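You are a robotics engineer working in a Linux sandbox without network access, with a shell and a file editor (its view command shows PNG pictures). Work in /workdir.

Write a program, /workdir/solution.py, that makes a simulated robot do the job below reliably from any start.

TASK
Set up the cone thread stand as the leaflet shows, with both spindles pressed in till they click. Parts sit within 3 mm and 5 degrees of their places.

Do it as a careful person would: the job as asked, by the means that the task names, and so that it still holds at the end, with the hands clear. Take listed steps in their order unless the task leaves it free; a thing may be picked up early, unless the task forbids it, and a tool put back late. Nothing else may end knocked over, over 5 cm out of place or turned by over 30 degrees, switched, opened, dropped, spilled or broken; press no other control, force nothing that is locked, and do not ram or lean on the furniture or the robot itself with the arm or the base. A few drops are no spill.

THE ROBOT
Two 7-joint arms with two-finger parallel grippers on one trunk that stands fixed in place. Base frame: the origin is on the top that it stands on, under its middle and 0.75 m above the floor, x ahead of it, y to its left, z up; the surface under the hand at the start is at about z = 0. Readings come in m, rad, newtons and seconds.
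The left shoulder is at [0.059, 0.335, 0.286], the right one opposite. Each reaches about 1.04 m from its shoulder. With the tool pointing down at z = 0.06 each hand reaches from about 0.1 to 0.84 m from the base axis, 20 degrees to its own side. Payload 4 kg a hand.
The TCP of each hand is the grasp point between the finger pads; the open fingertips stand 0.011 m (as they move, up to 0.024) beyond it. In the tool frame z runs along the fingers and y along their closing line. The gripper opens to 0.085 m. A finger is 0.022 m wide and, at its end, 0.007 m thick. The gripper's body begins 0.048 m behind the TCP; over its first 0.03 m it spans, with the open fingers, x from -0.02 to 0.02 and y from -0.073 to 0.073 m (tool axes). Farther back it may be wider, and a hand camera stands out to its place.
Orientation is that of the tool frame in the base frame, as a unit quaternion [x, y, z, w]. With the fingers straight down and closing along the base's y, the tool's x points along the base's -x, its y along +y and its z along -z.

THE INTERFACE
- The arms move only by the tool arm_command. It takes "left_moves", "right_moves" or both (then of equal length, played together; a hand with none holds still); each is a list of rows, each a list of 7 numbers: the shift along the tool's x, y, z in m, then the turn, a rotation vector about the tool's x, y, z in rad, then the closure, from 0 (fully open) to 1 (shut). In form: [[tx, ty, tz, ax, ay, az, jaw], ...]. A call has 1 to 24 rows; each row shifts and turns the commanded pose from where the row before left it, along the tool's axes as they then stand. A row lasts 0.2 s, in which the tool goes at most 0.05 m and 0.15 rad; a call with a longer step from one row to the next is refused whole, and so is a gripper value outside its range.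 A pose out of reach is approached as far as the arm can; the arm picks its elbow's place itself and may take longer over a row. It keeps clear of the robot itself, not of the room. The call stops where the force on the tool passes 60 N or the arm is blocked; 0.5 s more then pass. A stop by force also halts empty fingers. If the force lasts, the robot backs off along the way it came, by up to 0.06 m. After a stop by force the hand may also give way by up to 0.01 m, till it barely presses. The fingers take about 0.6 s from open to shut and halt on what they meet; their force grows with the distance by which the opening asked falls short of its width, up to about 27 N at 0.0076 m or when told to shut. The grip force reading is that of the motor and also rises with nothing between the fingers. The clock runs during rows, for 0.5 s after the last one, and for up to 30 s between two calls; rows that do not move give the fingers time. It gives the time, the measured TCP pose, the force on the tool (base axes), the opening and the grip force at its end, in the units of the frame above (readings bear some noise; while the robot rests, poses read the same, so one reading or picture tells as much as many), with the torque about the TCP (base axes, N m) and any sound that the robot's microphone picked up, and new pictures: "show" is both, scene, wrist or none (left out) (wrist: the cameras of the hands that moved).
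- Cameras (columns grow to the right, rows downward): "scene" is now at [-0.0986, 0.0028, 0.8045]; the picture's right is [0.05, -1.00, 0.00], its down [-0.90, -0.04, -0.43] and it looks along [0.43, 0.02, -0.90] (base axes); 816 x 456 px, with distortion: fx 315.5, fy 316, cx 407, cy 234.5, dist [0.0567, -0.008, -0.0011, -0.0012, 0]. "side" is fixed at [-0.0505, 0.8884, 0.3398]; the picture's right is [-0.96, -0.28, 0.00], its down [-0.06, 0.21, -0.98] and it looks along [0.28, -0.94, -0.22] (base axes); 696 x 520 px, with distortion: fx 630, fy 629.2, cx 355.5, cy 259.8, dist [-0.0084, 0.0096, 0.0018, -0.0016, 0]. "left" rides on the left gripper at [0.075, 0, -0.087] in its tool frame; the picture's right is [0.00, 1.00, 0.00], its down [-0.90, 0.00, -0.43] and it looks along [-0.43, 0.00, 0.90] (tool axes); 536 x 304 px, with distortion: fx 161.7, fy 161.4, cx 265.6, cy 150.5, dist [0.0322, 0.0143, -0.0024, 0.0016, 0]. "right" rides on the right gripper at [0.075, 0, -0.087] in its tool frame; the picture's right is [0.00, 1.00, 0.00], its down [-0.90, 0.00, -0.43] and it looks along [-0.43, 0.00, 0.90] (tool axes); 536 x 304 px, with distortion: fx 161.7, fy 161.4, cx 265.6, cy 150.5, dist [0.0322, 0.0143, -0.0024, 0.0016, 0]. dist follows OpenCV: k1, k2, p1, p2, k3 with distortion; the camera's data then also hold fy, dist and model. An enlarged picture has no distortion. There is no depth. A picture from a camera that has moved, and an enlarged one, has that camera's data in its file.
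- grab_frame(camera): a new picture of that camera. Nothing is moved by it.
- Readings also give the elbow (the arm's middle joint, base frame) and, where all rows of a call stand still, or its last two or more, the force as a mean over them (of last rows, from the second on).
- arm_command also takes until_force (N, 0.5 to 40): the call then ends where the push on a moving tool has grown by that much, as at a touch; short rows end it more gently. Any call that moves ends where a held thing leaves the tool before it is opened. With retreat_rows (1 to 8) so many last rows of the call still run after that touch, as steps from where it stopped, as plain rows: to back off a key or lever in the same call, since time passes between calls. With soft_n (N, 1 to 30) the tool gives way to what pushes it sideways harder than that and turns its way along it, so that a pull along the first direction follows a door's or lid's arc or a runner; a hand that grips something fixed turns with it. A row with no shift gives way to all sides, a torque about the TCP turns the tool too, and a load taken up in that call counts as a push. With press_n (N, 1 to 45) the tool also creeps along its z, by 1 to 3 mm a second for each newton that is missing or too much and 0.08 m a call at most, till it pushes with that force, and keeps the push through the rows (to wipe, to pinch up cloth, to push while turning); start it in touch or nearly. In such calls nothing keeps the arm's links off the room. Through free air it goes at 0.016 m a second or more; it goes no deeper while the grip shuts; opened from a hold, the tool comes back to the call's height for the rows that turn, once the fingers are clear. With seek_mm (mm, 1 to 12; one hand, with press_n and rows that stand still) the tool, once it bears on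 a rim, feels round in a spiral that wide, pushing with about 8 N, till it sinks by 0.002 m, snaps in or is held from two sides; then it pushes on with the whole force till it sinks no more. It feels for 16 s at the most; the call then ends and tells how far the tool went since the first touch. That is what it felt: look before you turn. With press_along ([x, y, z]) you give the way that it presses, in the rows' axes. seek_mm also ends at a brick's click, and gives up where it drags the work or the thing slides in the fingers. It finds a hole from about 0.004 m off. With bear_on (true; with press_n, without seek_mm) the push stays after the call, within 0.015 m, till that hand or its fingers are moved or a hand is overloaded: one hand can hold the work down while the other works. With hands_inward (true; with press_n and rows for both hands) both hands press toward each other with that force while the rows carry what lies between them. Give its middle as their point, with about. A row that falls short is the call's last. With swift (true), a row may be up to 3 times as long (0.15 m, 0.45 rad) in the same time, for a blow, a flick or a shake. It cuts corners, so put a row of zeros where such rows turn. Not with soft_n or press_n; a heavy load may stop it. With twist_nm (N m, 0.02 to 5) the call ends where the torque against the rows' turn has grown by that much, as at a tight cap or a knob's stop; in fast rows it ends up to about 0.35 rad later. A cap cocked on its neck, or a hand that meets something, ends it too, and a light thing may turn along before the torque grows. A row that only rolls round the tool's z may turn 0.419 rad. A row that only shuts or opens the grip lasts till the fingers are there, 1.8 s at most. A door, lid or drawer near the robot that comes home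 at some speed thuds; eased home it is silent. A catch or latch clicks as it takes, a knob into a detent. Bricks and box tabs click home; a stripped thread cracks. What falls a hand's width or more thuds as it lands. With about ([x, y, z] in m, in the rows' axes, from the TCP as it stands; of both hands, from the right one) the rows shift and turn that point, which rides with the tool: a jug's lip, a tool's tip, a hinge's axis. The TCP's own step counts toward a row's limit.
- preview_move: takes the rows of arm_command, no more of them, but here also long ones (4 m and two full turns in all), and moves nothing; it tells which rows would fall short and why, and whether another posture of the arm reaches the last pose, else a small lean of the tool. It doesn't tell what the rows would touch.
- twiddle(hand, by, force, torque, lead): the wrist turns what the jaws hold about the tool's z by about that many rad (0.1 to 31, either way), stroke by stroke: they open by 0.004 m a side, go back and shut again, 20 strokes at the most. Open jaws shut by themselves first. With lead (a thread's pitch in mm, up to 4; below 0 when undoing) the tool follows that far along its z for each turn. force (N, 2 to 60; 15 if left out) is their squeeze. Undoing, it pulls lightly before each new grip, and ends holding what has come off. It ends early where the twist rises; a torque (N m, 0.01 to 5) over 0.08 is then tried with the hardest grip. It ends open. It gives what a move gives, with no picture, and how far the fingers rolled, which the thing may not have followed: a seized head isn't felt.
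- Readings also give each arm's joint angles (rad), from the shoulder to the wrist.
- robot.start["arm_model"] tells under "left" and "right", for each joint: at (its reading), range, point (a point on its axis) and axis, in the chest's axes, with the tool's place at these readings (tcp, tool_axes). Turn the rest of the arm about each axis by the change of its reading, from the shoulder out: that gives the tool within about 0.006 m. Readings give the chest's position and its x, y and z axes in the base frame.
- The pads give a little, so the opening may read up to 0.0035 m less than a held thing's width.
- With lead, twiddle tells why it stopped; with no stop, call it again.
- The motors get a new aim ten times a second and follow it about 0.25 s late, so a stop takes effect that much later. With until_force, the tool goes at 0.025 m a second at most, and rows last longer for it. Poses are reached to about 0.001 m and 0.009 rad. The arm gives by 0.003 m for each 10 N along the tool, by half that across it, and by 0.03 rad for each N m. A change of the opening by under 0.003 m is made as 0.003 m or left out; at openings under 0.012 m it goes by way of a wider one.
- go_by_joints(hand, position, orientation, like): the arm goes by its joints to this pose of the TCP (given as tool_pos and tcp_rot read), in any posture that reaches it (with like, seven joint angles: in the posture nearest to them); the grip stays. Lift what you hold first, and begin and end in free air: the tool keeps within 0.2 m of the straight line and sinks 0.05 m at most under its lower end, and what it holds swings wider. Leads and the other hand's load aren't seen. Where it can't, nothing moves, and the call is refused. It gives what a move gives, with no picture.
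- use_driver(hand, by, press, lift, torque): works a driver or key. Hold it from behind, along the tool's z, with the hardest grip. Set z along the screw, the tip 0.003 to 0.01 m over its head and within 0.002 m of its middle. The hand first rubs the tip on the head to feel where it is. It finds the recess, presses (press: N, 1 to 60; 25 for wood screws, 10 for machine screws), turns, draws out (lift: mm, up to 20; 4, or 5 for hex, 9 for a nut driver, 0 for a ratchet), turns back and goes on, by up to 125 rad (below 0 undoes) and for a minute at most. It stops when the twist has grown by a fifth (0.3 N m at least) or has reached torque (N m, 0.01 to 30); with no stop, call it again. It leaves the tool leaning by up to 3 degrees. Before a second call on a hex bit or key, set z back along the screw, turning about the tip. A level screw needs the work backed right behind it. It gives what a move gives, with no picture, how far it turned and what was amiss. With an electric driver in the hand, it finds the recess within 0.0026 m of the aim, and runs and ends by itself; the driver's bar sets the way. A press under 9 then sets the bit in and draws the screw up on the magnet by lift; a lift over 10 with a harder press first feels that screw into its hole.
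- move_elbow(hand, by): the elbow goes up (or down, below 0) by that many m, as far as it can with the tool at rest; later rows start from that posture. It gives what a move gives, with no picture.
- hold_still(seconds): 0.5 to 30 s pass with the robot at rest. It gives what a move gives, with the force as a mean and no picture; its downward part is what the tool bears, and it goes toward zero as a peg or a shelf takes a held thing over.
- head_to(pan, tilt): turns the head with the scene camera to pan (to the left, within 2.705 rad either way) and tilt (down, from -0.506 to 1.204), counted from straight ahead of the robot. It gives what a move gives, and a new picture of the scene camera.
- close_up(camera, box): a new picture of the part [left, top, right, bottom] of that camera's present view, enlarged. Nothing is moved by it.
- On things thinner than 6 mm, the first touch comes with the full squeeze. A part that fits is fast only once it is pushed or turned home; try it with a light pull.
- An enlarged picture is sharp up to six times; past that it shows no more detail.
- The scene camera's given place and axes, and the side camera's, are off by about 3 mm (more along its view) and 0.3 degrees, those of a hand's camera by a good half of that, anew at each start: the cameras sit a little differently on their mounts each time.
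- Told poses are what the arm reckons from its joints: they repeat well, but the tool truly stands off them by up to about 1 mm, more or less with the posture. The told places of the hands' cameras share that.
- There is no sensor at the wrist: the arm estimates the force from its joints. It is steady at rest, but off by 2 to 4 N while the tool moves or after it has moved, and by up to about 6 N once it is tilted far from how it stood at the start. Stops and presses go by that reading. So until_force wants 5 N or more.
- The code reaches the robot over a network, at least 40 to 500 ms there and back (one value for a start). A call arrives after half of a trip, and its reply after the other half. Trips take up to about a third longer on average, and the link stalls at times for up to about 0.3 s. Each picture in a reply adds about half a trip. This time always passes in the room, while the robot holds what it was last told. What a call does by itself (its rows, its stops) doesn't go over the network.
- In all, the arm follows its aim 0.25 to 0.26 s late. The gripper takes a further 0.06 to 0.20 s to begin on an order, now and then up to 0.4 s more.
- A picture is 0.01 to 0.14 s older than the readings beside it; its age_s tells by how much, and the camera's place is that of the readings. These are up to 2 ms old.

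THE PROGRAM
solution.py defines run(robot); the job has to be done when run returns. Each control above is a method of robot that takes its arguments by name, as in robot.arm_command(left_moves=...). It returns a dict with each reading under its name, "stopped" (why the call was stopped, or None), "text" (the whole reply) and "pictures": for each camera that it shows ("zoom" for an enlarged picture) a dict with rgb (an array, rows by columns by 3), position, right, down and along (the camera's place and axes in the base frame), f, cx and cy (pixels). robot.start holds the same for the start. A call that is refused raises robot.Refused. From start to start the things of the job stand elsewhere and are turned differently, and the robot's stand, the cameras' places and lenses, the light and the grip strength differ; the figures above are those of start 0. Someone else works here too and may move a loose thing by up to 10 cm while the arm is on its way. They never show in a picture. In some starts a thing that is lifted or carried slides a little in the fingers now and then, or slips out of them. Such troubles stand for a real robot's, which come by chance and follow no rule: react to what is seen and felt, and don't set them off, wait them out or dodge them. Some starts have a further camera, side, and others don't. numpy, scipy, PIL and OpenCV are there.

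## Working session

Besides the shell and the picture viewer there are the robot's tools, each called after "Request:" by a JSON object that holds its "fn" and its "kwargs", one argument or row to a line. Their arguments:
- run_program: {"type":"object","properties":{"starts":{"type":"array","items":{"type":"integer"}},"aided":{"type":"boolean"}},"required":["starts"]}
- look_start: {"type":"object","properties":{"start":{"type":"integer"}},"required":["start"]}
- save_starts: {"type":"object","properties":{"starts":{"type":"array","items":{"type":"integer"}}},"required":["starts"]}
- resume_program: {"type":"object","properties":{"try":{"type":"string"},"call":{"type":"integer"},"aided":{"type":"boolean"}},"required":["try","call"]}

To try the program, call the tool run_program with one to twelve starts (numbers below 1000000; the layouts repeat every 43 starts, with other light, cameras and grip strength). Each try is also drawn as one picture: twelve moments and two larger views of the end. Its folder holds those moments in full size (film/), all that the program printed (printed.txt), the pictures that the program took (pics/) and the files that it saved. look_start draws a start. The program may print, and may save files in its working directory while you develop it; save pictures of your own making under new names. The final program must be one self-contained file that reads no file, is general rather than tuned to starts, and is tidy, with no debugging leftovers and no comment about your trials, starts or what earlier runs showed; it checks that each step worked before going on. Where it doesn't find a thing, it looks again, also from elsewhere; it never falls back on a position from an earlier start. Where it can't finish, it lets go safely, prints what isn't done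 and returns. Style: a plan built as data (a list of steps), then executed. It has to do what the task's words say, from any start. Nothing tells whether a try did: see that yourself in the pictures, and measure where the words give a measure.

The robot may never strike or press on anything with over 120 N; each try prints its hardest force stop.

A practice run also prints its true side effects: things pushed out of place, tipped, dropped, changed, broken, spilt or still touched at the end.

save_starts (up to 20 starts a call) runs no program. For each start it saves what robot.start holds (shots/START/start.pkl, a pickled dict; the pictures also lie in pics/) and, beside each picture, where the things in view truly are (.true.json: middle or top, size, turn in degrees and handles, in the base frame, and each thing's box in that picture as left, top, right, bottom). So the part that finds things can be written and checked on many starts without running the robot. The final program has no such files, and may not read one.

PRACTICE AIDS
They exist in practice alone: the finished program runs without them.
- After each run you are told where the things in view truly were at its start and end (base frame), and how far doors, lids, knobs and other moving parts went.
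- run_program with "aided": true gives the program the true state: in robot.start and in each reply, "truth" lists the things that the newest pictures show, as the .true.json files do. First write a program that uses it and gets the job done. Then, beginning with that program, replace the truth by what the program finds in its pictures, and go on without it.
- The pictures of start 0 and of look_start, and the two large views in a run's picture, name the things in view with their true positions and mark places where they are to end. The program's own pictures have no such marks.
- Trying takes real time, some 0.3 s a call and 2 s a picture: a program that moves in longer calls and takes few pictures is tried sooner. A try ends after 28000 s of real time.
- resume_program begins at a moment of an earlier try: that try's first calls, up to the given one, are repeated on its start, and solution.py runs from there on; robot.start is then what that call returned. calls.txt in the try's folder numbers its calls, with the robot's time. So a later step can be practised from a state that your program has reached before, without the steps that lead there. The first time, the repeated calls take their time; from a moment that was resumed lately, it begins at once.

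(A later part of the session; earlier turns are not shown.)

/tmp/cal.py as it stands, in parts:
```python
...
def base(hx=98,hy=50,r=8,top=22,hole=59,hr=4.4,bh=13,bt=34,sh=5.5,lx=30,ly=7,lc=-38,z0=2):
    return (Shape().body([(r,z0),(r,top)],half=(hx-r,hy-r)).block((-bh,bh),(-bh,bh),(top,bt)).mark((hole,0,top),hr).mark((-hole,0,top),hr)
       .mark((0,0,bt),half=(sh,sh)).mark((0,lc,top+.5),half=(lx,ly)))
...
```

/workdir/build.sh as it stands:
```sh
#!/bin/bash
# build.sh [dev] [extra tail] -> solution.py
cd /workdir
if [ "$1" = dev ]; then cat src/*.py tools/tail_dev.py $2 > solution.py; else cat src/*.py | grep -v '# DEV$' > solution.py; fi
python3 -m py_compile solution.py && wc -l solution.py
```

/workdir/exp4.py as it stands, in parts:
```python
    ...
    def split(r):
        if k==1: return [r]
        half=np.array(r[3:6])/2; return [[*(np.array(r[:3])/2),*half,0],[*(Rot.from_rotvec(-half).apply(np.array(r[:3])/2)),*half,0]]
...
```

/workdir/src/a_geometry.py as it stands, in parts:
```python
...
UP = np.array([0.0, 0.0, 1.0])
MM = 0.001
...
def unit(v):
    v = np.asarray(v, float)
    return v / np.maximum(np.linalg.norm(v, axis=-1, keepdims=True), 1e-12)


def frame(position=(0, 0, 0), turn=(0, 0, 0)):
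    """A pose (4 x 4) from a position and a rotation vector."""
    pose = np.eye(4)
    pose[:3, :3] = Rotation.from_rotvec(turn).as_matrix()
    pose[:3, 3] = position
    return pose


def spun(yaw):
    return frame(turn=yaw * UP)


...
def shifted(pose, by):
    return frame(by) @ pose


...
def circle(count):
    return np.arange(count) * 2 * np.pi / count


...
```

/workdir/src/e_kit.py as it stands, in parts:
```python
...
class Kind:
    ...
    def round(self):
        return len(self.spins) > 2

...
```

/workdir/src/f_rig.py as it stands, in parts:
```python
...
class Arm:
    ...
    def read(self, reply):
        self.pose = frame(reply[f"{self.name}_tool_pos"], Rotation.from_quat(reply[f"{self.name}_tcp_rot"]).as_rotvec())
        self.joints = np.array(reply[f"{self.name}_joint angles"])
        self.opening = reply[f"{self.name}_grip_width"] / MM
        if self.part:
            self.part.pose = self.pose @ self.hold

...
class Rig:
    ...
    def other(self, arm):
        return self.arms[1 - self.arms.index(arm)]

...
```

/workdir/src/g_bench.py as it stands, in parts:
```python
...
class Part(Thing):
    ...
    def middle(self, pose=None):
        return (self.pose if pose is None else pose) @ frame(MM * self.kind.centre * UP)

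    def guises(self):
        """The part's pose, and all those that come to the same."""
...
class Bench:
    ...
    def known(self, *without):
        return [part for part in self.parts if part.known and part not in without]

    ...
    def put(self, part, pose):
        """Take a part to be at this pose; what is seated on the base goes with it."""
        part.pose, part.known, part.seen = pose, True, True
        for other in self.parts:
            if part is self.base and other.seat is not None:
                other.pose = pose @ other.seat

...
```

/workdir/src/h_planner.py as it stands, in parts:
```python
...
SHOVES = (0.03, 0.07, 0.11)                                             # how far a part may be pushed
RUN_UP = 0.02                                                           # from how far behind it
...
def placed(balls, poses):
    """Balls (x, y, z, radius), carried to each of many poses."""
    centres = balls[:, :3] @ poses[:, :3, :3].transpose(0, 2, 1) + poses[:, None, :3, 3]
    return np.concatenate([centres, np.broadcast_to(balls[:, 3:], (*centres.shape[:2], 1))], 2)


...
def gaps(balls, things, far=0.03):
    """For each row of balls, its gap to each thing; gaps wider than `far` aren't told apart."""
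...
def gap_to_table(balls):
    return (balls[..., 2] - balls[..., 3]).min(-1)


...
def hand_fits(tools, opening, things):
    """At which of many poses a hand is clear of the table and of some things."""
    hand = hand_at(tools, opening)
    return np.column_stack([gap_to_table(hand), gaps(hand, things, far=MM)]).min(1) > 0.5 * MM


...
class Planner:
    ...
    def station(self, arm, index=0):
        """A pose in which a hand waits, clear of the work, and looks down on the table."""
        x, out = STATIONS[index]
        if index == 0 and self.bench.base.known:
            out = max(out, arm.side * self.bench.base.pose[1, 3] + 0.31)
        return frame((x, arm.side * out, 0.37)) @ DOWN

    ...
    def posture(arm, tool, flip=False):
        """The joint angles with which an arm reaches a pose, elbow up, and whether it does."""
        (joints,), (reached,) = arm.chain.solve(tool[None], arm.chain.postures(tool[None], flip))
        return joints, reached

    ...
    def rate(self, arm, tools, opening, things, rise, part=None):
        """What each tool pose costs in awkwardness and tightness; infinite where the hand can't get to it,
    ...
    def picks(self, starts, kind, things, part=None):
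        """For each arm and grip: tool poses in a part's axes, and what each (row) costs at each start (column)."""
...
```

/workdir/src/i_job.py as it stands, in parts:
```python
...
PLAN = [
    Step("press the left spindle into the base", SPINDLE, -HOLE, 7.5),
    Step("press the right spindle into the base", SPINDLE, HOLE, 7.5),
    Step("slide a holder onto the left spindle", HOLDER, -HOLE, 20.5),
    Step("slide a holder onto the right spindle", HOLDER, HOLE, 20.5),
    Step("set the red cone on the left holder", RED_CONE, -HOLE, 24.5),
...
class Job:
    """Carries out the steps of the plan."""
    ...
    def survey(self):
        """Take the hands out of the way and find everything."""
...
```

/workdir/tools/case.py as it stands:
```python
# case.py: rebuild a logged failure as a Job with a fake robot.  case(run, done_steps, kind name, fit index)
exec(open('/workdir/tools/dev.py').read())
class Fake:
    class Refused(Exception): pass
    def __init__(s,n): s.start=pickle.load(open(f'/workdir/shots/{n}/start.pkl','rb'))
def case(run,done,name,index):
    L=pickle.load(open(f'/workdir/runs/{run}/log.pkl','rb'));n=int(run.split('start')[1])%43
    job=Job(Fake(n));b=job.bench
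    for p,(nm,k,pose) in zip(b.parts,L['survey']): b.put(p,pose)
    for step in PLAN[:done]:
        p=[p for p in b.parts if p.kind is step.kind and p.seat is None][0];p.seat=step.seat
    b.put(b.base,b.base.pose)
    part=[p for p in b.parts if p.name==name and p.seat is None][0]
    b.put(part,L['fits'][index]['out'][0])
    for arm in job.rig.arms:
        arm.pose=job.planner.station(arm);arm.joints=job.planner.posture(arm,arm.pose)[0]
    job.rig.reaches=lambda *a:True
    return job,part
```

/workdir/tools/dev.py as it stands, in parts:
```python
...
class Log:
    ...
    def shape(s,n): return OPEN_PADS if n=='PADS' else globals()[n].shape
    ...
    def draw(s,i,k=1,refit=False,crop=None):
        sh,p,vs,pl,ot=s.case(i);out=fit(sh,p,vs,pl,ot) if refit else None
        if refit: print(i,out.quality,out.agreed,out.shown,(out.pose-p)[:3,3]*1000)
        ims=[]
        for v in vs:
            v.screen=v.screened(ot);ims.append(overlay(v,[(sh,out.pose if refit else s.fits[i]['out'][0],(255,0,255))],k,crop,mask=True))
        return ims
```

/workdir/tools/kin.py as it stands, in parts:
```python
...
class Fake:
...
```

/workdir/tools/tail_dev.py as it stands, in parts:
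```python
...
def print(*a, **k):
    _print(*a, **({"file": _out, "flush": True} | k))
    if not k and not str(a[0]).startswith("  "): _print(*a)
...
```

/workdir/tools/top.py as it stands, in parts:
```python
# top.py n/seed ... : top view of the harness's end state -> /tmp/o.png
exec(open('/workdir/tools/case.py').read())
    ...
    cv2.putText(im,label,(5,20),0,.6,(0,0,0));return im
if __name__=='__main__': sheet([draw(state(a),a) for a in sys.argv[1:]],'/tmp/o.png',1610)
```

```bash
cd /workdir && ls -la runs/036_start16 && ls -d runs/036* && ls runs/036_start*/ | head -60; df -h /workdir /tmp; du -sh runs; tail -30 runs/036_start16/printed.txt | cut -c1-200
```

```text
total 1644
drwxr-xr-x   2 agent agent    4096 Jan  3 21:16 .
drwxr-xr-x 162 agent agent    4096 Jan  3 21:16 ..
-rw-r--r--   1 agent agent    9264 Jan  1  1970 calls.txt
-rw-r--r--   1 agent agent 1488910 Jan  1  1970 film.png
-rw-r--r--   1 agent agent    1215 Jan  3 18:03 printed.txt
-rw-r--r--   1 agent agent  110782 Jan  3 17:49 solution.py
-rw-r--r--   1 agent agent    2014 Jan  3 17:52 survey.pkl
-rw-r--r--   1 agent agent   45089 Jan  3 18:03 trace.txt
runs/036_start1
runs/036_start11
runs/036_start16
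runs/036_start18
runs/036_start19
runs/036_start25
runs/036_start6
runs/036_start7
runs/036_start1/:
calls.txt
film.png
printed.txt
solution.py
survey.pkl
trace.txt

runs/036_start11/:
calls.txt
film.png
printed.txt
solution.py
survey.pkl
trace.txt

runs/036_start16/:
calls.txt
film.png
printed.txt
solution.py
survey.pkl
trace.txt

runs/036_start18/:
calls.txt
film.png
printed.txt
solution.py
survey.pkl
trace.txt

runs/036_start19/:
calls.txt
film.png
printed.txt
solution.py
survey.pkl
trace.txt

runs/036_start25/:
calls.txt
film.png
printed.txt
solution.py
survey.pkl
trace.txt

runs/036_start6/:
calls.txt
film.png
printed.txt
solution.py
survey.pkl
trace.txt

runs/036_start7/:
calls.txt
film.png
printed.txt
Filesystem      Size  Used Avail Use% Mounted on
/dev/vda        252G  2.7G   79G   4% /
/dev/vda        252G  2.7G   79G   4% /
959M	runs
press the left spindle into the base: INJECTED drop of spindle
done: press the left spindle into the base
done: press the right spindle into the base
done: slide a holder onto the left spindle
done: slide a holder onto the right spindle
done: set the red cone on the left holder
set the blue cone on the right holder: the blue cone slipped out of the fingers
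set the blue cone on the right holder: no way to move the blue cone
set the blue cone on the right holder: no way to move the blue cone
set the blue cone on the right holder: no way to move the blue cone
set the blue cone on the right holder: no way to move the blue cone
set the blue cone on the right holder: no way to move the blue cone
set the blue cone on the right holder: no way to move the blue cone
set the blue cone on the right holder: no way to move the blue cone
set the blue cone on the right holder: no way to move the blue cone
set the blue cone on the right holder: no way to move the blue cone
set the blue cone on the right holder: no way to move the blue cone
set the blue cone on the right holder: no way to move the blue cone
not done: set the blue cone on the right holder
not done: stand the mast in its socket, eyes over the cones
```

```bash
cd /workdir && cat tools/tail_dev.py; cat tools/t.sh; ls tools; ls /tmp/src_ctx9_0 2>&1 | head
```

```text
# ======================= development tail (never in the final file)
import pickle, time, traceback
_LOG = dict(views=[], fits=[])
_NAMES = {id(v.shape): k for k, v in list(globals().items()) if isinstance(v, Kind)}
_NAMES[id(OPEN_PADS)] = "PADS"
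_T0 = time.process_time()
_out = open("trace.txt", "w")
def trace(*a): print(*a, file=_out, flush=True)
_print = print
def print(*a, **k):
    _print(*a, **({"file": _out, "flush": True} | k))
    if not k and not str(a[0]).startswith("  "): _print(*a)
_call = Rig.call
def _call2(self, control, **kw):
    self.n = getattr(self, "n", 0) + 1
    r = _call(self, control, **kw)
    if control == "close_up":
        self.lastpic = r["pictures"]["zoom"]
    else:
        extra = [l[:260] for l in r["text"].split("\n") if l and not l.startswith(("left_", "right_", "chest", "head pan", "t:", "left joints", "right joints", "truth", "stopped"))]
        h = "left" if "left_moves" in kw else "right"
        rows = kw.get(h + "_moves", [])
        if control == "arm_command":
            trace("#%d t=%.0f cpu=%.0f" % (self.n, r["t"], time.process_time() - _T0), h, len(rows), {k: v for k, v in kw.items() if "moves" not in k}, r[h + "_tool_pos"], "F", r[h + "_wrist_force"], "w", r[h + "_grip_width"], "q", np.round(r[h + "_joint angles"], 1).tolist(), (r["stopped"] or "")[:90], [e for e in extra if "stopped in" not in e] or "")
        else:
            trace("#%d" % self.n, control, extra)
    return r
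Rig.call = _call2
_look = Rig.look
def _look2(self, camera, points, margin=0.0):
    v = _look(self, camera, points, margin)
    if v is not None:
        v.index = len(_LOG["views"])
        p = dict(self.lastpic); p["rgb"] = cv2.imencode(".png", p["rgb"])[1]
        _LOG["views"].append(dict(pic=p, cam=camera.name, pose=v.pose, doubt=v.doubt, call=self.n, screen=cv2.imencode(".png", (np.clip(v.screen, 0, 6.5) * 1e4).astype(np.uint16))[1],
                                  arms={a.name: (a.pose, a.joints, a.opening) for a in self.arms}))
    return v
Rig.look = _look2
_fit = fit
def fit(shape, pose, views, play, others=()):
    m = _fit(shape, pose, views, play, others)
    who = sys._getframe(1).f_code.co_name
    if who == "inspect": who = sys._getframe(2).f_code.co_name
    _LOG["fits"].append(dict(shape=_NAMES[id(shape)], pose=pose, views=[(v.index, v.pose, v.doubt) for v in views], play=(play.shift, play.turn, play.pivot), who=who,
                             hulls=[h.astype(np.float32) for h in others], out=(m.pose, m.shown, m.agreed, m.spread, m.quality)))
    if who not in ("guesses", "<genexpr>"):
        trace("   fit%d" % (len(_LOG["fits"]) - 1), who, _NAMES[id(shape)], [v.camera.name[0] + str(v.index) for v in views], "q%.2f/%.2f" % (m.quality, m.likeness), np.round(m.agreed, 2), np.round(m.shown, 2), "at", np.round(m.pose[:3, 3] * 1000, 1), "moved", np.round((m.pose - pose)[:3, 3] * 1000, 1), "lean %.1f" % (lean_of(m.pose) / DEG))
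    return m
_survey = Job.survey
def _survey2(self):
    _survey(self)
    _LOG["survey"] = [(p.name, p.known, p.pose.copy()) for p in self.bench.parts]
    trace("surveyed; missing:", [p.name for p in self.bench.parts if not p.known])
    pickle.dump(_LOG["survey"], open("survey.pkl", "wb"))
Job.survey = _survey2
_grip = Job.grip
def _grip2(self, arm, part, grasp):
    trace("  grasp", arm.name, part.name, "tilt %d" % (lean_of(grasp.pose @ DOWN) / DEG), "pinch" * grasp.grip.pinch, "cost %.1f" % grasp.cost)
    _grip(self, arm, part, grasp)
Job.grip = _grip2
import sys
np.set_printoptions(suppress=True)
_run = run
def run(robot):
    try:
        _run(robot)
    except Exception:
        traceback.print_exc(file=sys.stdout); traceback.print_exc(file=_out)
    finally:
        _LOG["truth"] = robot.start.get("truth")
        pickle.dump(_LOG, open("log.pkl", "wb")); _out.close()
#!/bin/bash
# t.sh RUN_start : compact trace on stdout
sed -E 's/ +/ /g; s/q \[[^]]*\]//; s/cpu=[0-9]+//; s/\{.until_force.: 7\}/uf/; s/stopped in row ([0-9]+) \([a-z]+ hand\): (.{25}).*/STOP\1 \2/; s/\[ /[/g; s/ \{\}//' /workdir/runs/$1/trace.txt | grep -v -E "preview|register|genexpr" | awk '/surveyed/{f=1} f'
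cal.py
case.py
dev.py
drops.py
endfilm.py
ends.py
exp_drop.py
gt.pkl
inject.py
kin.py
lay.py
merits.py
mkresume.py
mont.py
odd.sh
sf.py
sub.py
t.sh
tail_dev.py
top.py
tr.py
tune.py
why.py
a_geometry.py
b_shapes.py
c_vision.py
d_chain.py
e_kit.py
f_rig.py
g_bench.py
h_planner.py
i_job.py
```

```bash
cd /workdir && bash tools/t.sh 036_start16 | grep -n -E "slipped|left the tool|BLUE|grasp" | tail -50 | cut -c1-220; ls shots | head -3; ls shots/16
```

```text
78: grasp right spindle tilt 50 pinch cost 7.2
121: grasp left holder tilt 15 cost 4.1
163: grasp right holder tilt 29 cost 2.9
195: grasp right red cone tilt 45 cost 3.7
225: fit261 follow BLUE_CONE ['r118', 's119'] q0.68/0.67 [0.68 0.67] [0.74 0.5 ] at [183.1 -407.2 8.1] moved [-1.2 -0.5 1.5] lean 0.3
228: fit262 follow BLUE_CONE ['r120'] q0.72/0.72 [0.72] [0.76] at [183.4 -408.2 10. ] moved [0.3 -1. 1.9] lean 3.5
231: fit263 follow BLUE_CONE ['r121'] q0.80/0.79 [0.8] [0.79] at [183.8 -409.4 9.1] moved [0.4 -1.2 -0.9] lean 1.3
233: grasp right blue cone tilt 45 cost 1.8
238:set the blue cone on the right holder: the blue cone slipped out of the fingers
241: fit264 spot BLUE_CONE ['s124', 'r125'] q0.23/0.18 [0.23 0.23] [1. 0.98] at [240.1 -174.2 24.4] moved [-0. -2. 0.1] lean 5.9
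242: fit273 spot BLUE_CONE ['s126', 'r127'] q0.57/0.57 [0.55 0.59] [0.8 0.71] at [163.7 -356.9 23.8] moved [0.7 -0.7 -2.1] lean 74.8
243: fit274 spot BLUE_CONE ['s128', 'r129'] q0.51/0.50 [0.62 0.39] [0.78 0.75] at [164. -358.5 19. ] moved [-2.5 1.3 10. ] lean 78.0
244: fit275 spot BLUE_CONE ['s130', 'r131'] q0.44/0.44 [0.37 0.5 ] [0.7 0.73] at [115. -296.6 41.7] moved [3.2 -2.9 6.5] lean 101.6
247: fit277 spot BLUE_CONE ['s136', 'r137'] q0.22/0.18 [0.23 0.22] [1. 0.98] at [240.5 -172.5 24.9] moved [0.2 -1.2 0.4] lean 0.8
248: fit286 spot BLUE_CONE ['s138', 'r139'] q0.60/0.60 [0.66 0.54] [0.79 0.69] at [164.3 -357.8 27. ] moved [-0.5 -0. 2.5] lean 76.2
249: fit287 spot BLUE_CONE ['s140', 'r141'] q0.41/0.41 [0.34 0.48] [0.7 0.73] at [114.6 -296.6 40.3] moved [4. -3.8 6.4] lean 99.5
250: fit288 spot BLUE_CONE ['s142', 'r143'] q0.39/0.38 [0.4 0.39] [0.71 0.75] at [119. -300.4 39.9] moved [0. 1. 16.1] lean 102.9
253: fit290 spot BLUE_CONE ['s148', 'r149'] q0.23/0.18 [0.23 0.23] [1. 0.98] at [240.4 -174.8 24.6] moved [0.1 -3.5 0. ] lean 8.6
254: fit299 spot BLUE_CONE ['s150', 'r151'] q0.60/0.59 [0.64 0.55] [0.8 0.69] at [163.9 -357. 25.9] moved [1. -0.8 -0.4] lean 76.6
255: fit300 spot BLUE_CONE ['s152', 'r153'] q0.43/0.43 [0.35 0.51] [0.7 0.72] at [114.8 -296.6 40.7] moved [4. -3.6 6.4] lean 100.2
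256: fit301 spot BLUE_CONE ['s154', 'r155'] q0.38/0.37 [0.38 0.38] [0.72 0.74] at [119.4 -300.4 40.4] moved [0.4 0.9 16.3] lean 103.5
259: fit303 spot BLUE_CONE ['s160', 'r161'] q0.22/0.18 [0.22 0.22] [1. 0.98] at [240.5 -172.5 24.9] moved [0.2 -1.2 0.3] lean 0.7
260: fit312 spot BLUE_CONE ['s162', 'r163'] q0.59/0.59 [0.63 0.54] [0.79 0.69] at [164.5 -358.1 27.3] moved [-0.2 -0.3 2.7] lean 76.1
261: fit313 spot BLUE_CONE ['s164', 'r165'] q0.41/0.41 [0.34 0.48] [0.7 0.73] at [114.6 -296.6 40.2] moved [4. -3.7 6.2] lean 99.3
264: fit315 spot BLUE_CONE ['s170', 'r171'] q0.24/0.18 [0.24 0.23] [1. 0.98] at [239.8 -174. 23.2] moved [-0.4 -2.7 -1.5] lean 8.4
265: fit324 spot BLUE_CONE ['s172', 'r173'] q0.58/0.58 [0.56 0.6 ] [0.8 0.7] at [163.6 -357.1 23.9] moved [0.8 -0.7 -2.2] lean 74.7
266: fit325 spot BLUE_CONE ['s174', 'r175'] q0.44/0.44 [0.37 0.51] [0.7 0.73] at [114.8 -296.6 41.3] moved [4. -3.6 7.1] lean 101.5
269: fit327 spot BLUE_CONE ['s180', 'r181'] q0.23/0.18 [0.22 0.24] [1. 0.98] at [240.3 -174.7 24.4] moved [0. -3.4 -0.3] lean 8.6
270: fit336 spot BLUE_CONE ['s182', 'r183'] q0.59/0.59 [0.64 0.53] [0.79 0.7 ] at [164.3 -357.7 26.7] moved [-0.3 0.1 2.3] lean 76.3
271: fit337 spot BLUE_CONE ['s184', 'r185'] q0.54/0.53 [0.58 0.49] [0.78 0.71] at [163.6 -357.7 23. ] moved [-2.9 3.7 6.9] lean 76.7
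272: fit338 spot BLUE_CONE ['s186', 'r187'] q0.40/0.39 [0.32 0.47] [0.7 0.72] at [114.3 -296.9 39.7] moved [3.6 -4.1 5.8] lean 98.4
275: fit340 spot BLUE_CONE ['s192', 'r193'] q0.23/0.17 [0.23 0.22] [1. 0.98] at [240.5 -174.4 24.1] moved [0.3 -3. -0.7] lean 7.9
276: fit349 spot BLUE_CONE ['s194', 'r195'] q0.60/0.60 [0.64 0.55] [0.79 0.7 ] at [164.4 -358. 27. ] moved [0. -0.2 2.6] lean 76.2
277: fit350 spot BLUE_CONE ['s196', 'r197'] q0.53/0.52 [0.6 0.46] [0.78 0.72] at [163.3 -357.6 22.1] moved [-3. 3.8 5.9] lean 77.0
278: fit351 spot BLUE_CONE ['s198', 'r199'] q0.42/0.42 [0.35 0.5 ] [0.7 0.72] at [114.8 -296.6 40.7] moved [4.1 -3.6 6.6] lean 100.1
281: fit353 spot BLUE_CONE ['s204', 'r205'] q0.23/0.18 [0.22 0.24] [1. 0.98] at [240.3 -174.6 24. ] moved [0. -3.2 -0.7] lean 8.8
282: fit362 spot BLUE_CONE ['s206', 'r207'] q0.58/0.58 [0.56 0.6 ] [0.8 0.7] at [163.6 -357.1 23.9] moved [0.8 -1. -2.7] lean 74.8
283: fit363 spot BLUE_CONE ['s208', 'r209'] q0.54/0.54 [0.6 0.47] [0.78 0.7 ] at [163.7 -357.7 24.1] moved [-2.7 3.7 8. ] lean 76.4
284: fit364 spot BLUE_CONE ['s210', 'r211'] q0.43/0.42 [0.35 0.5 ] [0.7 0.73] at [114.8 -296.7 40.7] moved [4. -3.6 6.4] lean 100.0
287: fit366 spot BLUE_CONE ['s216', 'r217'] q0.24/0.19 [0.25 0.22] [1. 0.98] at [240.5 -174.7 24.2] moved [0.1 -3.3 -0.6] lean 8.9
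288: fit375 spot BLUE_CONE ['s218', 'r219'] q0.60/0.59 [0.65 0.54] [0.79 0.69] at [164.3 -358. 27. ] moved [-0.4 -0.1 2.5] lean 76.3
289: fit376 spot BLUE_CONE ['s220', 'r221'] q0.55/0.54 [0.62 0.47] [0.79 0.7 ] at [163.7 -357.7 23.8] moved [-2.7 3.8 7.6] lean 76.4
290: fit377 spot BLUE_CONE ['s222', 'r223'] q0.40/0.40 [0.31 0.49] [0.7 0.72] at [114.5 -297. 40.1] moved [3.8 -4.1 6.2] lean 98.3
293: fit379 spot BLUE_CONE ['s228', 'r229'] q0.25/0.19 [0.26 0.23] [1. 0.98] at [240.4 -174.5 24. ] moved [0.1 -3.1 -0.7] lean 8.4
294: fit388 spot BLUE_CONE ['s230', 'r231'] q0.58/0.57 [0.56 0.6 ] [0.8 0.7] at [163.6 -357.2 24. ] moved [0.7 -0.8 -2.1] lean 74.8
295: fit389 spot BLUE_CONE ['s232', 'r233'] q0.44/0.44 [0.37 0.51] [0.7 0.72] at [114.8 -296.5 41.1] moved [3.9 -3.3 6.8] lean 101.4
298: fit391 spot BLUE_CONE ['s238', 'r239'] q0.24/0.19 [0.24 0.23] [1. 0.98] at [240.4 -174.8 24.2] moved [-0. -3.4 -0.5] lean 9.0
299: fit400 spot BLUE_CONE ['s240', 'r241'] q0.61/0.61 [0.66 0.56] [0.79 0.69] at [164.4 -358.2 27.2] moved [-0.3 -0.3 2.7] lean 76.2
300: fit401 spot BLUE_CONE ['s242', 'r243'] q0.53/0.52 [0.6 0.44] [0.78 0.71] at [163.4 -357.7 22.5] moved [-3. 3.7 6.3] lean 77.1
301: fit402 spot BLUE_CONE ['s244', 'r245'] q0.40/0.40 [0.31 0.49] [0.7 0.72] at [114.4 -297.1 40.3] moved [3.8 -4.2 6.5] lean 99.3
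0
1
10
pics
start.pkl
```

View /workdir/runs/036_start16/film.png

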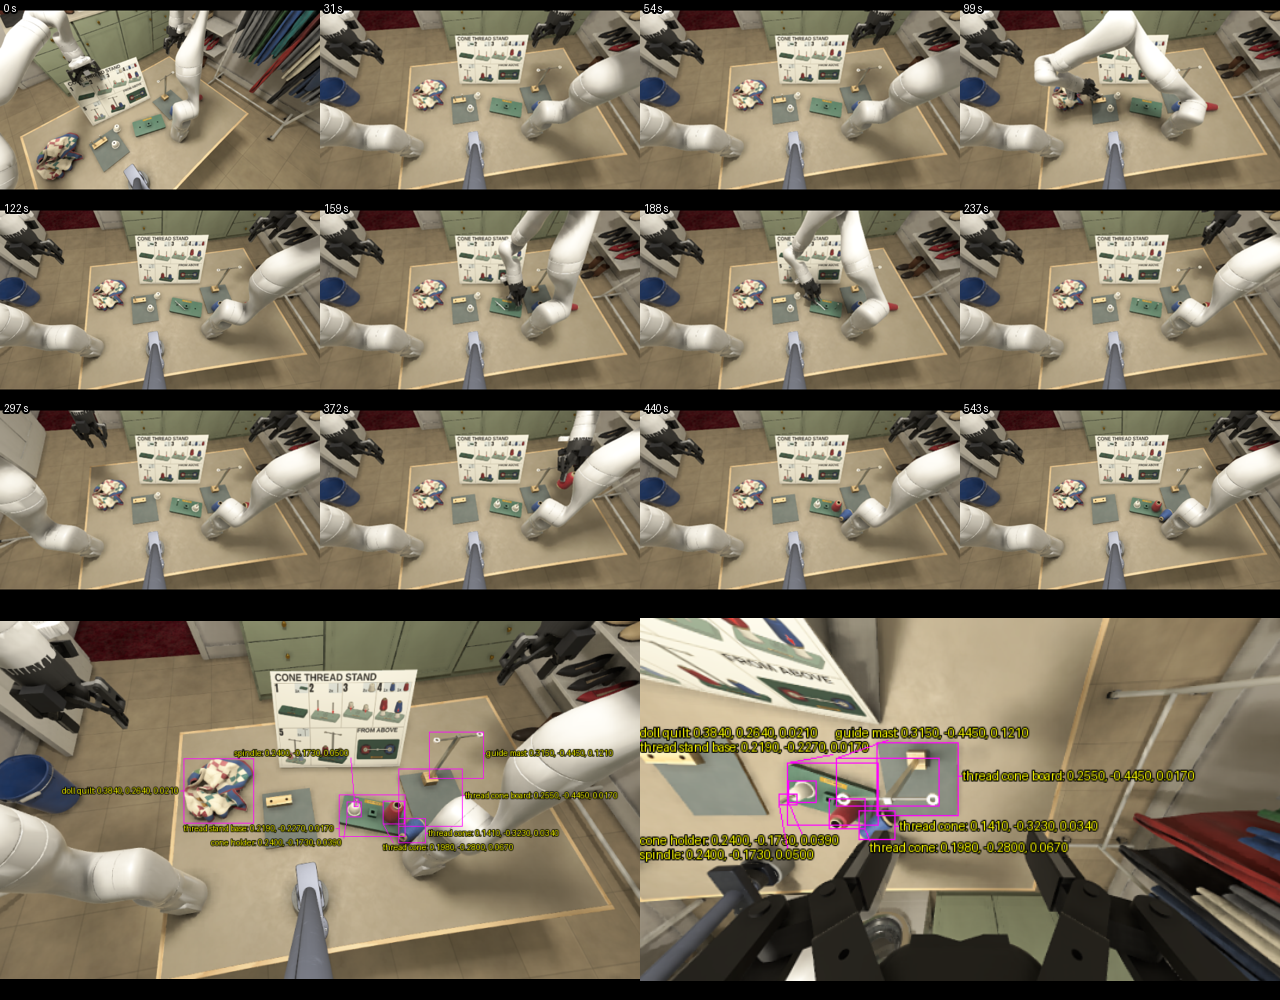

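```bash
cd /workdir && cat tools/dev.py; ./build.sh dev; cat > /tmp/w.py <<'E'
exec(open('/workdir/tools/top.py').read().split("if __name__")[0])
def mk():
    job=Job(Fake(16));b=job.bench
    S=pickle.load(open('/workdir/runs/036_start16/survey.pkl','rb'))
    for p,(nm,k,pose) in zip(b.parts,S): b.put(p,pose)
    for step in PLAN[:5]:
        p=[p for p in b.parts if p.kind is step.kind and p.seat is None][0];p.seat=step.seat
    b.put(b.base,b.base.pose)
    part=[p for p in b.parts if p.name=='blue cone'][0]
    foot=np.array([164.2,-357.8,25])*MM; ax=unit(np.array([.141,-.323,.034])-foot)
    b.put(part,frame(foot,Rotation.align_vectors([ax],[UP])[0].as_rotvec()))
    for arm in job.rig.arms:
        arm.pose=job.planner.station(arm);arm.joints=job.planner.posture(arm,arm.pose)[0]
    job.rig.reaches=lambda *a:True
    return job,part
if __name__=='__main__':
    job,part=mk()
    im=draw(job); im=cv2.resize(im[130:400,420:800],None,fx=2.4,fy=2.4,interpolation=cv2.INTER_CUBIC); cv2.imwrite('/tmp/o.png',im[...,::-1])
    P=job.planner
    others=job.bench.known(part)
    things=[*others,*job.rig.head,*(a.column for a in job.rig.arms)]
    print([(getattr(t,'name','-'),round(1000*g,1)) for t,g in zip(things,gaps(placed(part.shape.balls,part.pose[None]),things)[0])])
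    for arm,grip,poses,costs in P.picks(part.guises(),part.kind,others,part):
        print(arm.name,grip.height,np.isfinite(costs).sum())
    for ig in others:
        n=sum(np.isfinite(c[-1]).sum() for c in P.picks(part.guises(),part.kind,[o for o in others if o is not ig],part))
        print('without',ig.name,n)
E
OMP_NUM_THREADS=1 python3 /tmp/w.py
```

```text
import glob,pickle,sys,time,os
for _f in sorted(glob.glob('/workdir/src/*.py')): exec(compile(open(_f).read(),_f,'exec'))
from PIL import Image
np.set_printoptions(precision=3,suppress=True,linewidth=170)
def campose(p):
    T=np.eye(4);T[:3,:3]=Rotation.from_matrix(np.array([p['right'],p['down'],p['along']]).T).as_matrix();T[:3,3]=p['position'];return T
def mkview(p,doubt=0.0): return View(p['cam'],p,campose(p),doubt)
def dataset(): return {int(f.split('start')[1].split('/')[0]):pickle.load(open(f,'rb')) for f in sorted(glob.glob('/workdir/runs/009_*/log.pkl')+glob.glob('/workdir/runs/010_*/log.pkl')) if 'start16' not in f}
def truth(d,name): return [t for t in d['start']['truth'] if t['name']==name]
def tpose(t,z=0): return frame([t['centre'][0],t['centre'][1],z],UP*t['yaw']*DEG)
def overlay(view,items,k=2,crop=None,mask=False):
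    im=view.rgb.astype(np.uint8).copy()
    if mask: im[np.isfinite(view.screen)]//=2
    im=cv2.resize(im,None,fx=k,fy=k,interpolation=cv2.INTER_CUBIC);allp=[]
    for shape,pose,col in items:
        o=Outline.of(shape,pose,view);px=view.project(o.points)[0];allp.append(px)
        for u in px:
            if np.abs(u).max()<5000: cv2.circle(im,tuple(int(round(c*16)) for c in (u+0.5)*k-0.5),12,col,-1,cv2.LINE_AA,4)
    if crop is not None and allp:
        px=np.concatenate(allp)*k;lo=np.maximum(px.min(0)-crop,0).astype(int);hi=(px.max(0)+crop).astype(int)
        c=im[lo[1]:max(hi[1],0),lo[0]:max(hi[0],0)]
        if c.size: im=c
    return im
def sheet(ims,path,W=1600):
    x=y=h=0;pos=[]
    for im in ims:
        if x+im.shape[1]>W and x>0: x=0;y+=h;h=0
        pos.append((x,y));x+=im.shape[1]+2;h=max(h,im.shape[0]+2)
    m=Image.new('RGB',(W,y+h))
    for im,p in zip(ims,pos): m.paste(Image.fromarray(im),p)
    m.save(path)
class Log:
    def __init__(s,run):
        s.dir=sorted(glob.glob(f'/workdir/runs/{run}') or glob.glob(f'/workdir/runs/{run}*'))[-1] if '_' in str(run) else sorted(glob.glob(f'/workdir/runs/*_start{run}'))[-1]
        s.L=pickle.load(open(s.dir+'/log.pkl','rb'));s.fits=s.L['fits']
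    def view(s,i,pose=None,doubt=None):
        e=s.L['views'][i];p=dict(e['pic']);p['rgb']=cv2.imdecode(p['rgb'],1)
        v=View(e['cam'],p,e['pose'] if pose is None else pose,e['doubt'] if doubt is None else doubt)
        sc=cv2.imdecode(e['screen'],-1).astype(np.float32)/1e4;v.screen=np.where(sc>6.4,np.inf,sc).astype(np.float32);return v
    def shape(s,n): return OPEN_PADS if n=='PADS' else globals()[n].shape
    def case(s,i):
        f=s.fits[i];return s.shape(f['shape']),f['pose'],[s.view(*v) for v in f['views']],Play(*f['play']),f['hulls'] if 'hulls' in f else hulls_of([Thing(s.shape(n),p) for n,p in f['others']])
    def draw(s,i,k=1,refit=False,crop=None):
        sh,p,vs,pl,ot=s.case(i);out=fit(sh,p,vs,pl,ot) if refit else None
        if refit: print(i,out.quality,out.agreed,out.shown,(out.pose-p)[:3,3]*1000)
        ims=[]
        for v in vs:
            v.screen=v.screened(ot);ims.append(overlay(v,[(sh,out.pose if refit else s.fits[i]['out'][0],(255,0,255))],k,crop,mask=True))
        return ims
2121 solution.py
[('leaflet', np.float64(30.0)), ('base', np.float64(3.0)), ('spindle board', np.float64(30.0)), ('mast board', np.float64(0.1)), ('mast', np.float64(30.0)), ('spindle', np.float64(30.0)), ('spindle', np.float64(30.0)), ('red cone', np.float64(25.2)), ('holder', np.float64(30.0)), ('holder', np.float64(30.0)), ('-', np.float64(30.0)), ('-', np.float64(30.0)), ('-', np.float64(30.0)), ('-', np.float64(-2.0))]
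left 58 0
left 48 0
left 38 0
right 58 0
right 48 0
right 38 0
without leaflet 0
without base 0
without spindle board 0
without mast board 0
without mast 0
without spindle 0
without spindle 0
without red cone 0
without holder 0
without holder 0
```

View /tmp/o.png

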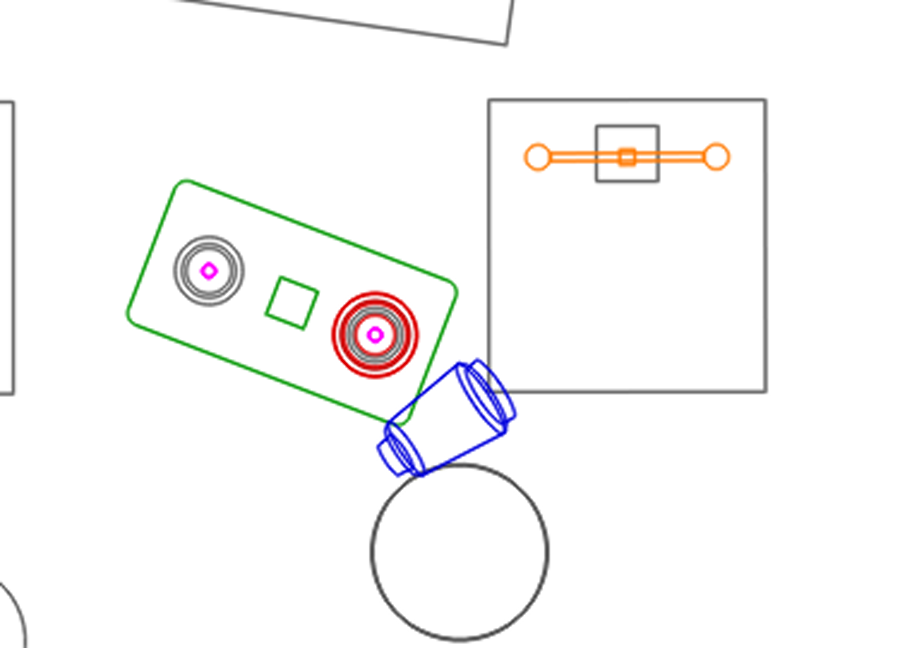

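```bash
cd /workdir && cat > /tmp/w2.py <<'E'
exec(open('/tmp/w.py').read().split("if __name__=='__main__':\n")[0])
job,part=mk();self=job.planner
others = self.bench.known(part)
things = [*others, *self.rig.head, *(arm.column for arm in self.rig.arms)]
balls = placed(part.shape.balls, part.pose[None])[0]
print('low',gap_to_table(balls))
decks = [0] + [MM * other.kind.deck for other in others if gaps(balls[None], [other]).min() < 5 * MM]
floor = min(decks, key=lambda deck: abs(deck - gap_to_table(balls)))
feet = balls[gap_to_table(balls[:, None]) < gap_to_table(balls) + 6 * MM]
print(balls*1000,feet*1000,floor)
pushers= self.pushers(feet[:, 3].max())
for heading, length in itertools.product(circle(16) + np.arctan2(part.pose[1, 2], part.pose[0, 2]), SHOVES[:2]):
    way = spun(heading)[:3, 0]
    slide = np.array([shifted(part.pose, run * way) for run in np.linspace(0, length, 8)])
    room, end = gaps(placed(part.shape.balls, slide), things), part.middle(slide[-1])[:3, 3]
    pen=(np.minimum(room[0],3*MM)-room).max(0)
    out=[]
    for F in (feet,balls):
        x, y, z, r = F[np.argmin(F[:, :3] @ way - F[:, 3])]
        fl=floor if F is feet else max(z-r,0)
        tools, push = frame((x, y, fl), heading * UP) @ (pushers if F is feet else self.pushers(r)), (length + RUN_UP) * way
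        for run in np.arange(0, length + RUN_UP, 0.01):
            if len(tools): tools = tools[hand_fits(shifted(tools, run * way), 0, things)]
        o=[len(tools)]
        for arm in self.rig.arms:
            if len(tools):
                costs = np.maximum(self.rate(arm, tools[:60], 0, others, 0, part), self.rate(arm, shifted(tools[:60], push), 0, others, 0))
                o.append(int(np.isfinite(costs).sum()))
        out.append(o)
    picks = self.picks(shifted(part.guises(), length * way), part.kind, others)
    print(np.round(way[:2],2),length,[(getattr(t,'name','col'),round(p*1000)) for t,p in zip(things,pen) if p>.002],out,round(min(20, *(pick[-1].min() for pick in picks)),1))
E
OMP_NUM_THREADS=1 timeout 500 python3 /tmp/w2.py
```

```text
low 0.001190477852562136
[[ 144.731 -366.08    25.841    4.   ]
 [ 146.832 -363.465   21.151    4.   ]
 [ 148.934 -360.851   16.46     4.   ]
 [ 151.036 -358.237   11.769    4.   ]
 [ 153.137 -355.623    7.078    4.   ]
 [ 146.995 -366.592   33.659    4.   ]
 [ 149.096 -363.978   28.969    4.   ]
 [ 151.198 -361.364   24.278    4.   ]
 [ 153.3   -358.75    19.587    4.   ]
 [ 155.401 -356.135   14.896    4.   ]
 [ 157.503 -353.521   10.206    4.   ]
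 [ 159.605 -350.907    5.515    4.   ]
 [ 151.36  -364.491   36.787    4.   ]
 [ 153.462 -361.876   32.096    4.   ]
 [ 155.564 -359.262   27.405    4.   ]
 [ 157.665 -356.648   22.714    4.   ]
 [ 159.767 -354.034   18.024    4.   ]
 [ 161.869 -351.419   13.333    4.   ]
 [ 163.97  -348.805    8.642    4.   ]
 [ 155.726 -362.389   39.914    4.   ]
 [ 157.828 -359.775   35.223    4.   ]
 [ 159.929 -357.16    30.532    4.   ]
 [ 162.031 -354.546   25.841    4.   ]
 [ 164.132 -351.932   21.151    4.   ]
 [ 166.234 -349.318   16.46     4.   ]
 [ 168.336 -346.704   11.769    4.   ]
 [ 160.092 -360.287   43.041    4.   ]
 [ 162.193 -357.673   38.35     4.   ]
 [ 164.295 -355.059   33.659    4.   ]
 [ 166.396 -352.445   28.969    4.   ]
 [ 168.498 -349.83    24.278    4.   ]
 [ 170.6   -347.216   19.587    4.   ]
 [ 172.701 -344.602   14.896    4.   ]
 [ 164.457 -358.186   46.168    4.   ]
 [ 166.559 -355.571   41.477    4.   ]
 [ 168.66  -352.957   36.787    4.   ]
 [ 170.762 -350.343   32.096    4.   ]
 [ 172.864 -347.729   27.405    4.   ]
 [ 174.965 -345.115   22.714    4.   ]
 [ 177.067 -342.5     18.024    4.   ]
 [ 170.924 -353.47    44.605    4.   ]
 [ 173.026 -350.856   39.914    4.   ]
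 [ 175.128 -348.241   35.223    4.   ]
 [ 177.229 -345.627   30.532    4.   ]
 [ 179.331 -343.013   25.841    4.   ]
 [ 138.249 -362.873   24.069    2.   ]
 [ 140.253 -360.38    19.595    2.   ]
 [ 142.258 -357.887   15.121    2.   ]
 [ 144.262 -355.394   10.647    2.   ]
 [ 146.267 -352.9      6.173    2.   ]
 [ 140.408 -363.362   31.525    2.   ]
 [ 142.413 -360.869   27.051    2.   ]
 [ 144.417 -358.376   22.577    2.   ]
 [ 146.422 -355.882   18.103    2.   ]
 [ 148.426 -353.389   13.63     2.   ]
 [ 150.43  -350.896    9.156    2.   ]
 [ 152.435 -348.402    4.682    2.   ]
 [ 142.568 -363.851   38.981    2.   ]
 [ 144.572 -361.358   34.508    2.   ]
 [ 146.576 -358.865   30.034    2.   ]
 [ 148.581 -356.371   25.56     2.   ]
 [ 150.585 -353.878   21.086    2.   ]
 [ 152.59  -351.385   16.612    2.   ]
 [ 154.594 -348.891   12.138    2.   ]
 [ 156.599 -346.398    7.664    2.   ]
 [ 158.603 -343.905    3.19     2.   ]
 [ 146.731 -361.847   41.964    2.   ]
 [ 148.736 -359.353   37.49     2.   ]
 [ 150.74  -356.86    33.016    2.   ]
 [ 152.745 -354.367   28.542    2.   ]
 [ 154.749 -351.873   24.069    2.   ]
 [ 156.753 -349.38    19.595    2.   ]
 [ 158.758 -346.887   15.121    2.   ]
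 [ 160.762 -344.394   10.647    2.   ]
 [ 162.767 -341.9      6.173    2.   ]
 [ 150.895 -359.842   44.947    2.   ]
 [ 152.899 -357.349   40.473    2.   ]
 [ 154.904 -354.856   35.999    2.   ]
 [ 156.908 -352.362   31.525    2.   ]
 [ 158.913 -349.869   27.051    2.   ]
 [ 160.917 -347.376   22.577    2.   ]
 [ 162.922 -344.882   18.103    2.   ]
 [ 164.926 -342.389   13.63     2.   ]
 [ 166.93  -339.896    9.156    2.   ]
 [ 155.059 -357.838   47.929    2.   ]
 [ 157.063 -355.345   43.455    2.   ]
 [ 159.068 -352.851   38.981    2.   ]
 [ 161.072 -350.358   34.508    2.   ]
 [ 163.076 -347.865   30.034    2.   ]
 [ 165.081 -345.371   25.56     2.   ]
 [ 167.085 -342.878   21.086    2.   ]
 [ 169.09  -340.385   16.612    2.   ]
 [ 171.094 -337.891   12.138    2.   ]
 [ 159.222 -355.833   50.912    2.   ]
 [ 161.227 -353.34    46.438    2.   ]
 [ 163.231 -350.847   41.964    2.   ]
 [ 165.236 -348.353   37.49     2.   ]
 [ 167.24  -345.86    33.016    2.   ]
 [ 169.245 -343.367   28.542    2.   ]
 [ 171.249 -340.873   24.069    2.   ]
 [ 173.253 -338.38    19.595    2.   ]
 [ 175.258 -335.887   15.121    2.   ]
 [ 165.39  -351.336   49.42     2.   ]
 [ 167.395 -348.842   44.947    2.   ]
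 [ 169.399 -346.349   40.473    2.   ]
 [ 171.404 -343.856   35.999    2.   ]
 [ 173.408 -341.362   31.525    2.   ]
 [ 175.413 -338.869   27.051    2.   ]
 [ 177.417 -336.376   22.577    2.   ]
 [ 171.559 -346.838   47.929    2.   ]
 [ 173.563 -344.345   43.455    2.   ]
 [ 175.568 -341.851   38.981    2.   ]
 [ 177.572 -339.358   34.508    2.   ]
 [ 179.576 -336.865   30.034    2.   ]
 [ 146.847 -331.77    31.732   20.5  ]
 [ 136.815 -316.722   35.624   20.5  ]
 [ 108.813 -308.953   40.357    2.   ]
 [ 110.732 -306.565   36.073    2.   ]
 [ 112.652 -304.178   31.789    2.   ]
 [ 114.571 -301.79    27.505    2.   ]
 [ 116.491 -299.403   23.221    2.   ]
 [ 110.881 -309.421   47.497    2.   ]
 [ 112.8   -307.033   43.213    2.   ]
 [ 114.72  -304.646   38.929    2.   ]
 [ 116.639 -302.258   34.645    2.   ]
 [ 118.558 -299.871   30.361    2.   ]
 [ 120.478 -297.483   26.077    2.   ]
 [ 122.397 -295.096   21.793    2.   ]
 [ 114.868 -307.502   50.353    2.   ]
 [ 116.787 -305.114   46.069    2.   ]
 [ 118.707 -302.727   41.785    2.   ]
 [ 120.626 -300.339   37.501    2.   ]
 [ 122.545 -297.951   33.217    2.   ]
 [ 124.465 -295.564   28.933    2.   ]
 [ 126.384 -293.176   24.649    2.   ]
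 [ 118.855 -305.582   53.209    2.   ]
 [ 120.774 -303.195   48.925    2.   ]
 [ 122.694 -300.807   44.641    2.   ]
 [ 124.613 -298.42    40.357    2.   ]
 [ 126.532 -296.032   36.073    2.   ]
 [ 128.452 -293.644   31.789    2.   ]
 [ 130.371 -291.257   27.505    2.   ]
 [ 122.842 -303.663   56.065    2.   ]
 [ 124.761 -301.275   51.781    2.   ]
 [ 126.681 -298.888   47.497    2.   ]
 [ 128.6   -296.5     43.213    2.   ]
 [ 130.52  -294.113   38.929    2.   ]
 [ 132.439 -291.725   34.645    2.   ]
 [ 134.358 -289.337   30.361    2.   ]
 [ 126.829 -301.743   58.921    2.   ]
 [ 128.748 -299.356   54.637    2.   ]
 [ 130.668 -296.968   50.353    2.   ]
 [ 132.587 -294.581   46.069    2.   ]
 [ 134.507 -292.193   41.785    2.   ]
 [ 136.426 -289.806   37.501    2.   ]
 [ 138.345 -287.418   33.217    2.   ]
 [ 132.735 -297.436   57.493    2.   ]
 [ 134.655 -295.049   53.209    2.   ]
 [ 136.574 -292.661   48.925    2.   ]
 [ 138.494 -290.274   44.641    2.   ]
 [ 140.413 -287.886   40.357    2.   ]
 [ 113.415 -298.123   43.619    5.   ]
 [ 115.019 -296.128   40.04     5.   ]
 [ 116.622 -294.134   36.461    5.   ]
 [ 118.226 -292.139   32.882    5.   ]
 [ 116.746 -296.519   46.005    5.   ]
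 [ 118.35  -294.525   42.426    5.   ]
 [ 119.953 -292.53    38.847    5.   ]
 [ 121.557 -290.535   35.268    5.   ]
 [ 120.077 -294.916   48.391    5.   ]
 [ 121.681 -292.921   44.812    5.   ]
 [ 123.284 -290.926   41.233    5.   ]
 [ 124.888 -288.932   37.654    5.   ]
 [ 123.408 -293.312   50.777    5.   ]
 [ 125.012 -291.318   47.198    5.   ]
 [ 126.615 -289.323   43.619    5.   ]
 [ 128.219 -287.328   40.04     5.   ]] [[ 153.137 -355.623    7.078    4.   ]
 [ 157.503 -353.521   10.206    4.   ]
 [ 159.605 -350.907    5.515    4.   ]
 [ 163.97  -348.805    8.642    4.   ]
 [ 146.267 -352.9      6.173    2.   ]
 [ 150.43  -350.896    9.156    2.   ]
 [ 152.435 -348.402    4.682    2.   ]
 [ 156.599 -346.398    7.664    2.   ]
 [ 158.603 -343.905    3.19     2.   ]
 [ 162.767 -341.9      6.173    2.   ]
 [ 166.93  -339.896    9.156    2.   ]] 0
[-0.55  0.83] 0.03 [('base', 5)] [[0], [63, 4, 9]] 20
[-0.55  0.83] 0.07 [('base', 10), ('col', 6)] [[0], [16, 2, 1]] 20
[-0.83  0.56] 0.03 [('col', 11)] [[0], [63, 9, 3]] 20
[-0.83  0.56] 0.07 [('col', 32)] [[0], [4, 0, 0]] 20
[-0.98  0.2 ] 0.03 [('col', 21)] [[0], [47, 4, 6]] 20
[-0.98  0.2 ] 0.07 [('col', 49)] [[0], [3, 0, 0]] 20
[-0.98 -0.19] 0.03 [('col', 28)] [[2, 0, 0], [69, 6, 6]] 20
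[-0.98 -0.19] 0.07 [('col', 64)] [[0], [6, 0, 0]] 20
[-0.83 -0.55] 0.03 [('col', 30)] [[0], [23, 4, 4]] 20
[-0.83 -0.55] 0.07 [('col', 59)] [[0], [11, 1, 4]] 20
[-0.56 -0.83] 0.03 [('mast board', 2), ('col', 23)] [[0], [10, 2, 2]] 20
[-0.56 -0.83] 0.07 [('col', 34)] [[0], [0]] 3.8
[-0.2  -0.98] 0.03 [('mast board', 3), ('col', 12)] [[0], [41, 8, 3]] 20
[-0.2  -0.98] 0.07 [('mast board', 3), ('col', 13)] [[0], [0]] 2.3
[ 0.19 -0.98] 0.03 [('mast board', 7), ('col', 2)] [[0], [25, 7, 1]] 5.6
[ 0.19 -0.98] 0.07 [('mast board', 7)] [[0], [11, 4, 1]] 2.1
[ 0.55 -0.83] 0.03 [('mast board', 7)] [[0], [18, 8, 4]] 5.1
[ 0.55 -0.83] 0.07 [('mast board', 7)] [[0], [4, 2, 0]] 3.4
[ 0.83 -0.56] 0.03 [('mast board', 7)] [[0], [1, 0, 0]] 5.1
[ 0.83 -0.56] 0.07 [('mast board', 7)] [[0], [0]] 3.5
[ 0.98 -0.2 ] 0.03 [('base', 4), ('mast board', 7)] [[0], [0]] 6.5
[ 0.98 -0.2 ] 0.07 [('base', 7), ('mast board', 7), ('red cone', 12), ('holder', 3)] [[0], [0]] 3.3
[0.98 0.19] 0.03 [('base', 7), ('mast board', 3), ('red cone', 5)] [[0], [0]] 20
[0.98 0.19] 0.07 [('base', 11), ('mast board', 4), ('spindle', 8), ('red cone', 25), ('holder', 20)] [[0], [0]] 20
[0.83 0.55] 0.03 [('base', 11), ('red cone', 8)] [[9, 0, 0], [15, 0, 2]] 20
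[0.83 0.55] 0.07 [('base', 16), ('spindle', 23), ('red cone', 24), ('holder', 35)] [[0], [13, 0, 1]] 20
[0.56 0.83] 0.03 [('base', 11), ('red cone', 5)] [[7, 0, 0], [40, 0, 9]] 20
[0.56 0.83] 0.07 [('base', 16), ('spindle', 12), ('red cone', 24), ('holder', 25)] [[0], [26, 0, 3]] 20
[0.2  0.98] 0.03 [('base', 11)] [[13, 0, 2], [51, 3, 12]] 20
[0.2  0.98] 0.07 [('base', 16), ('spindle', 3), ('red cone', 16), ('holder', 14)] [[0], [19, 0, 5]] 5.4
[-0.19  0.98] 0.03 [('base', 11)] [[4, 0, 0], [62, 0, 19]] 20
[-0.19  0.98] 0.07 [('base', 15)] [[0], [17, 1, 2]] 5.2
```

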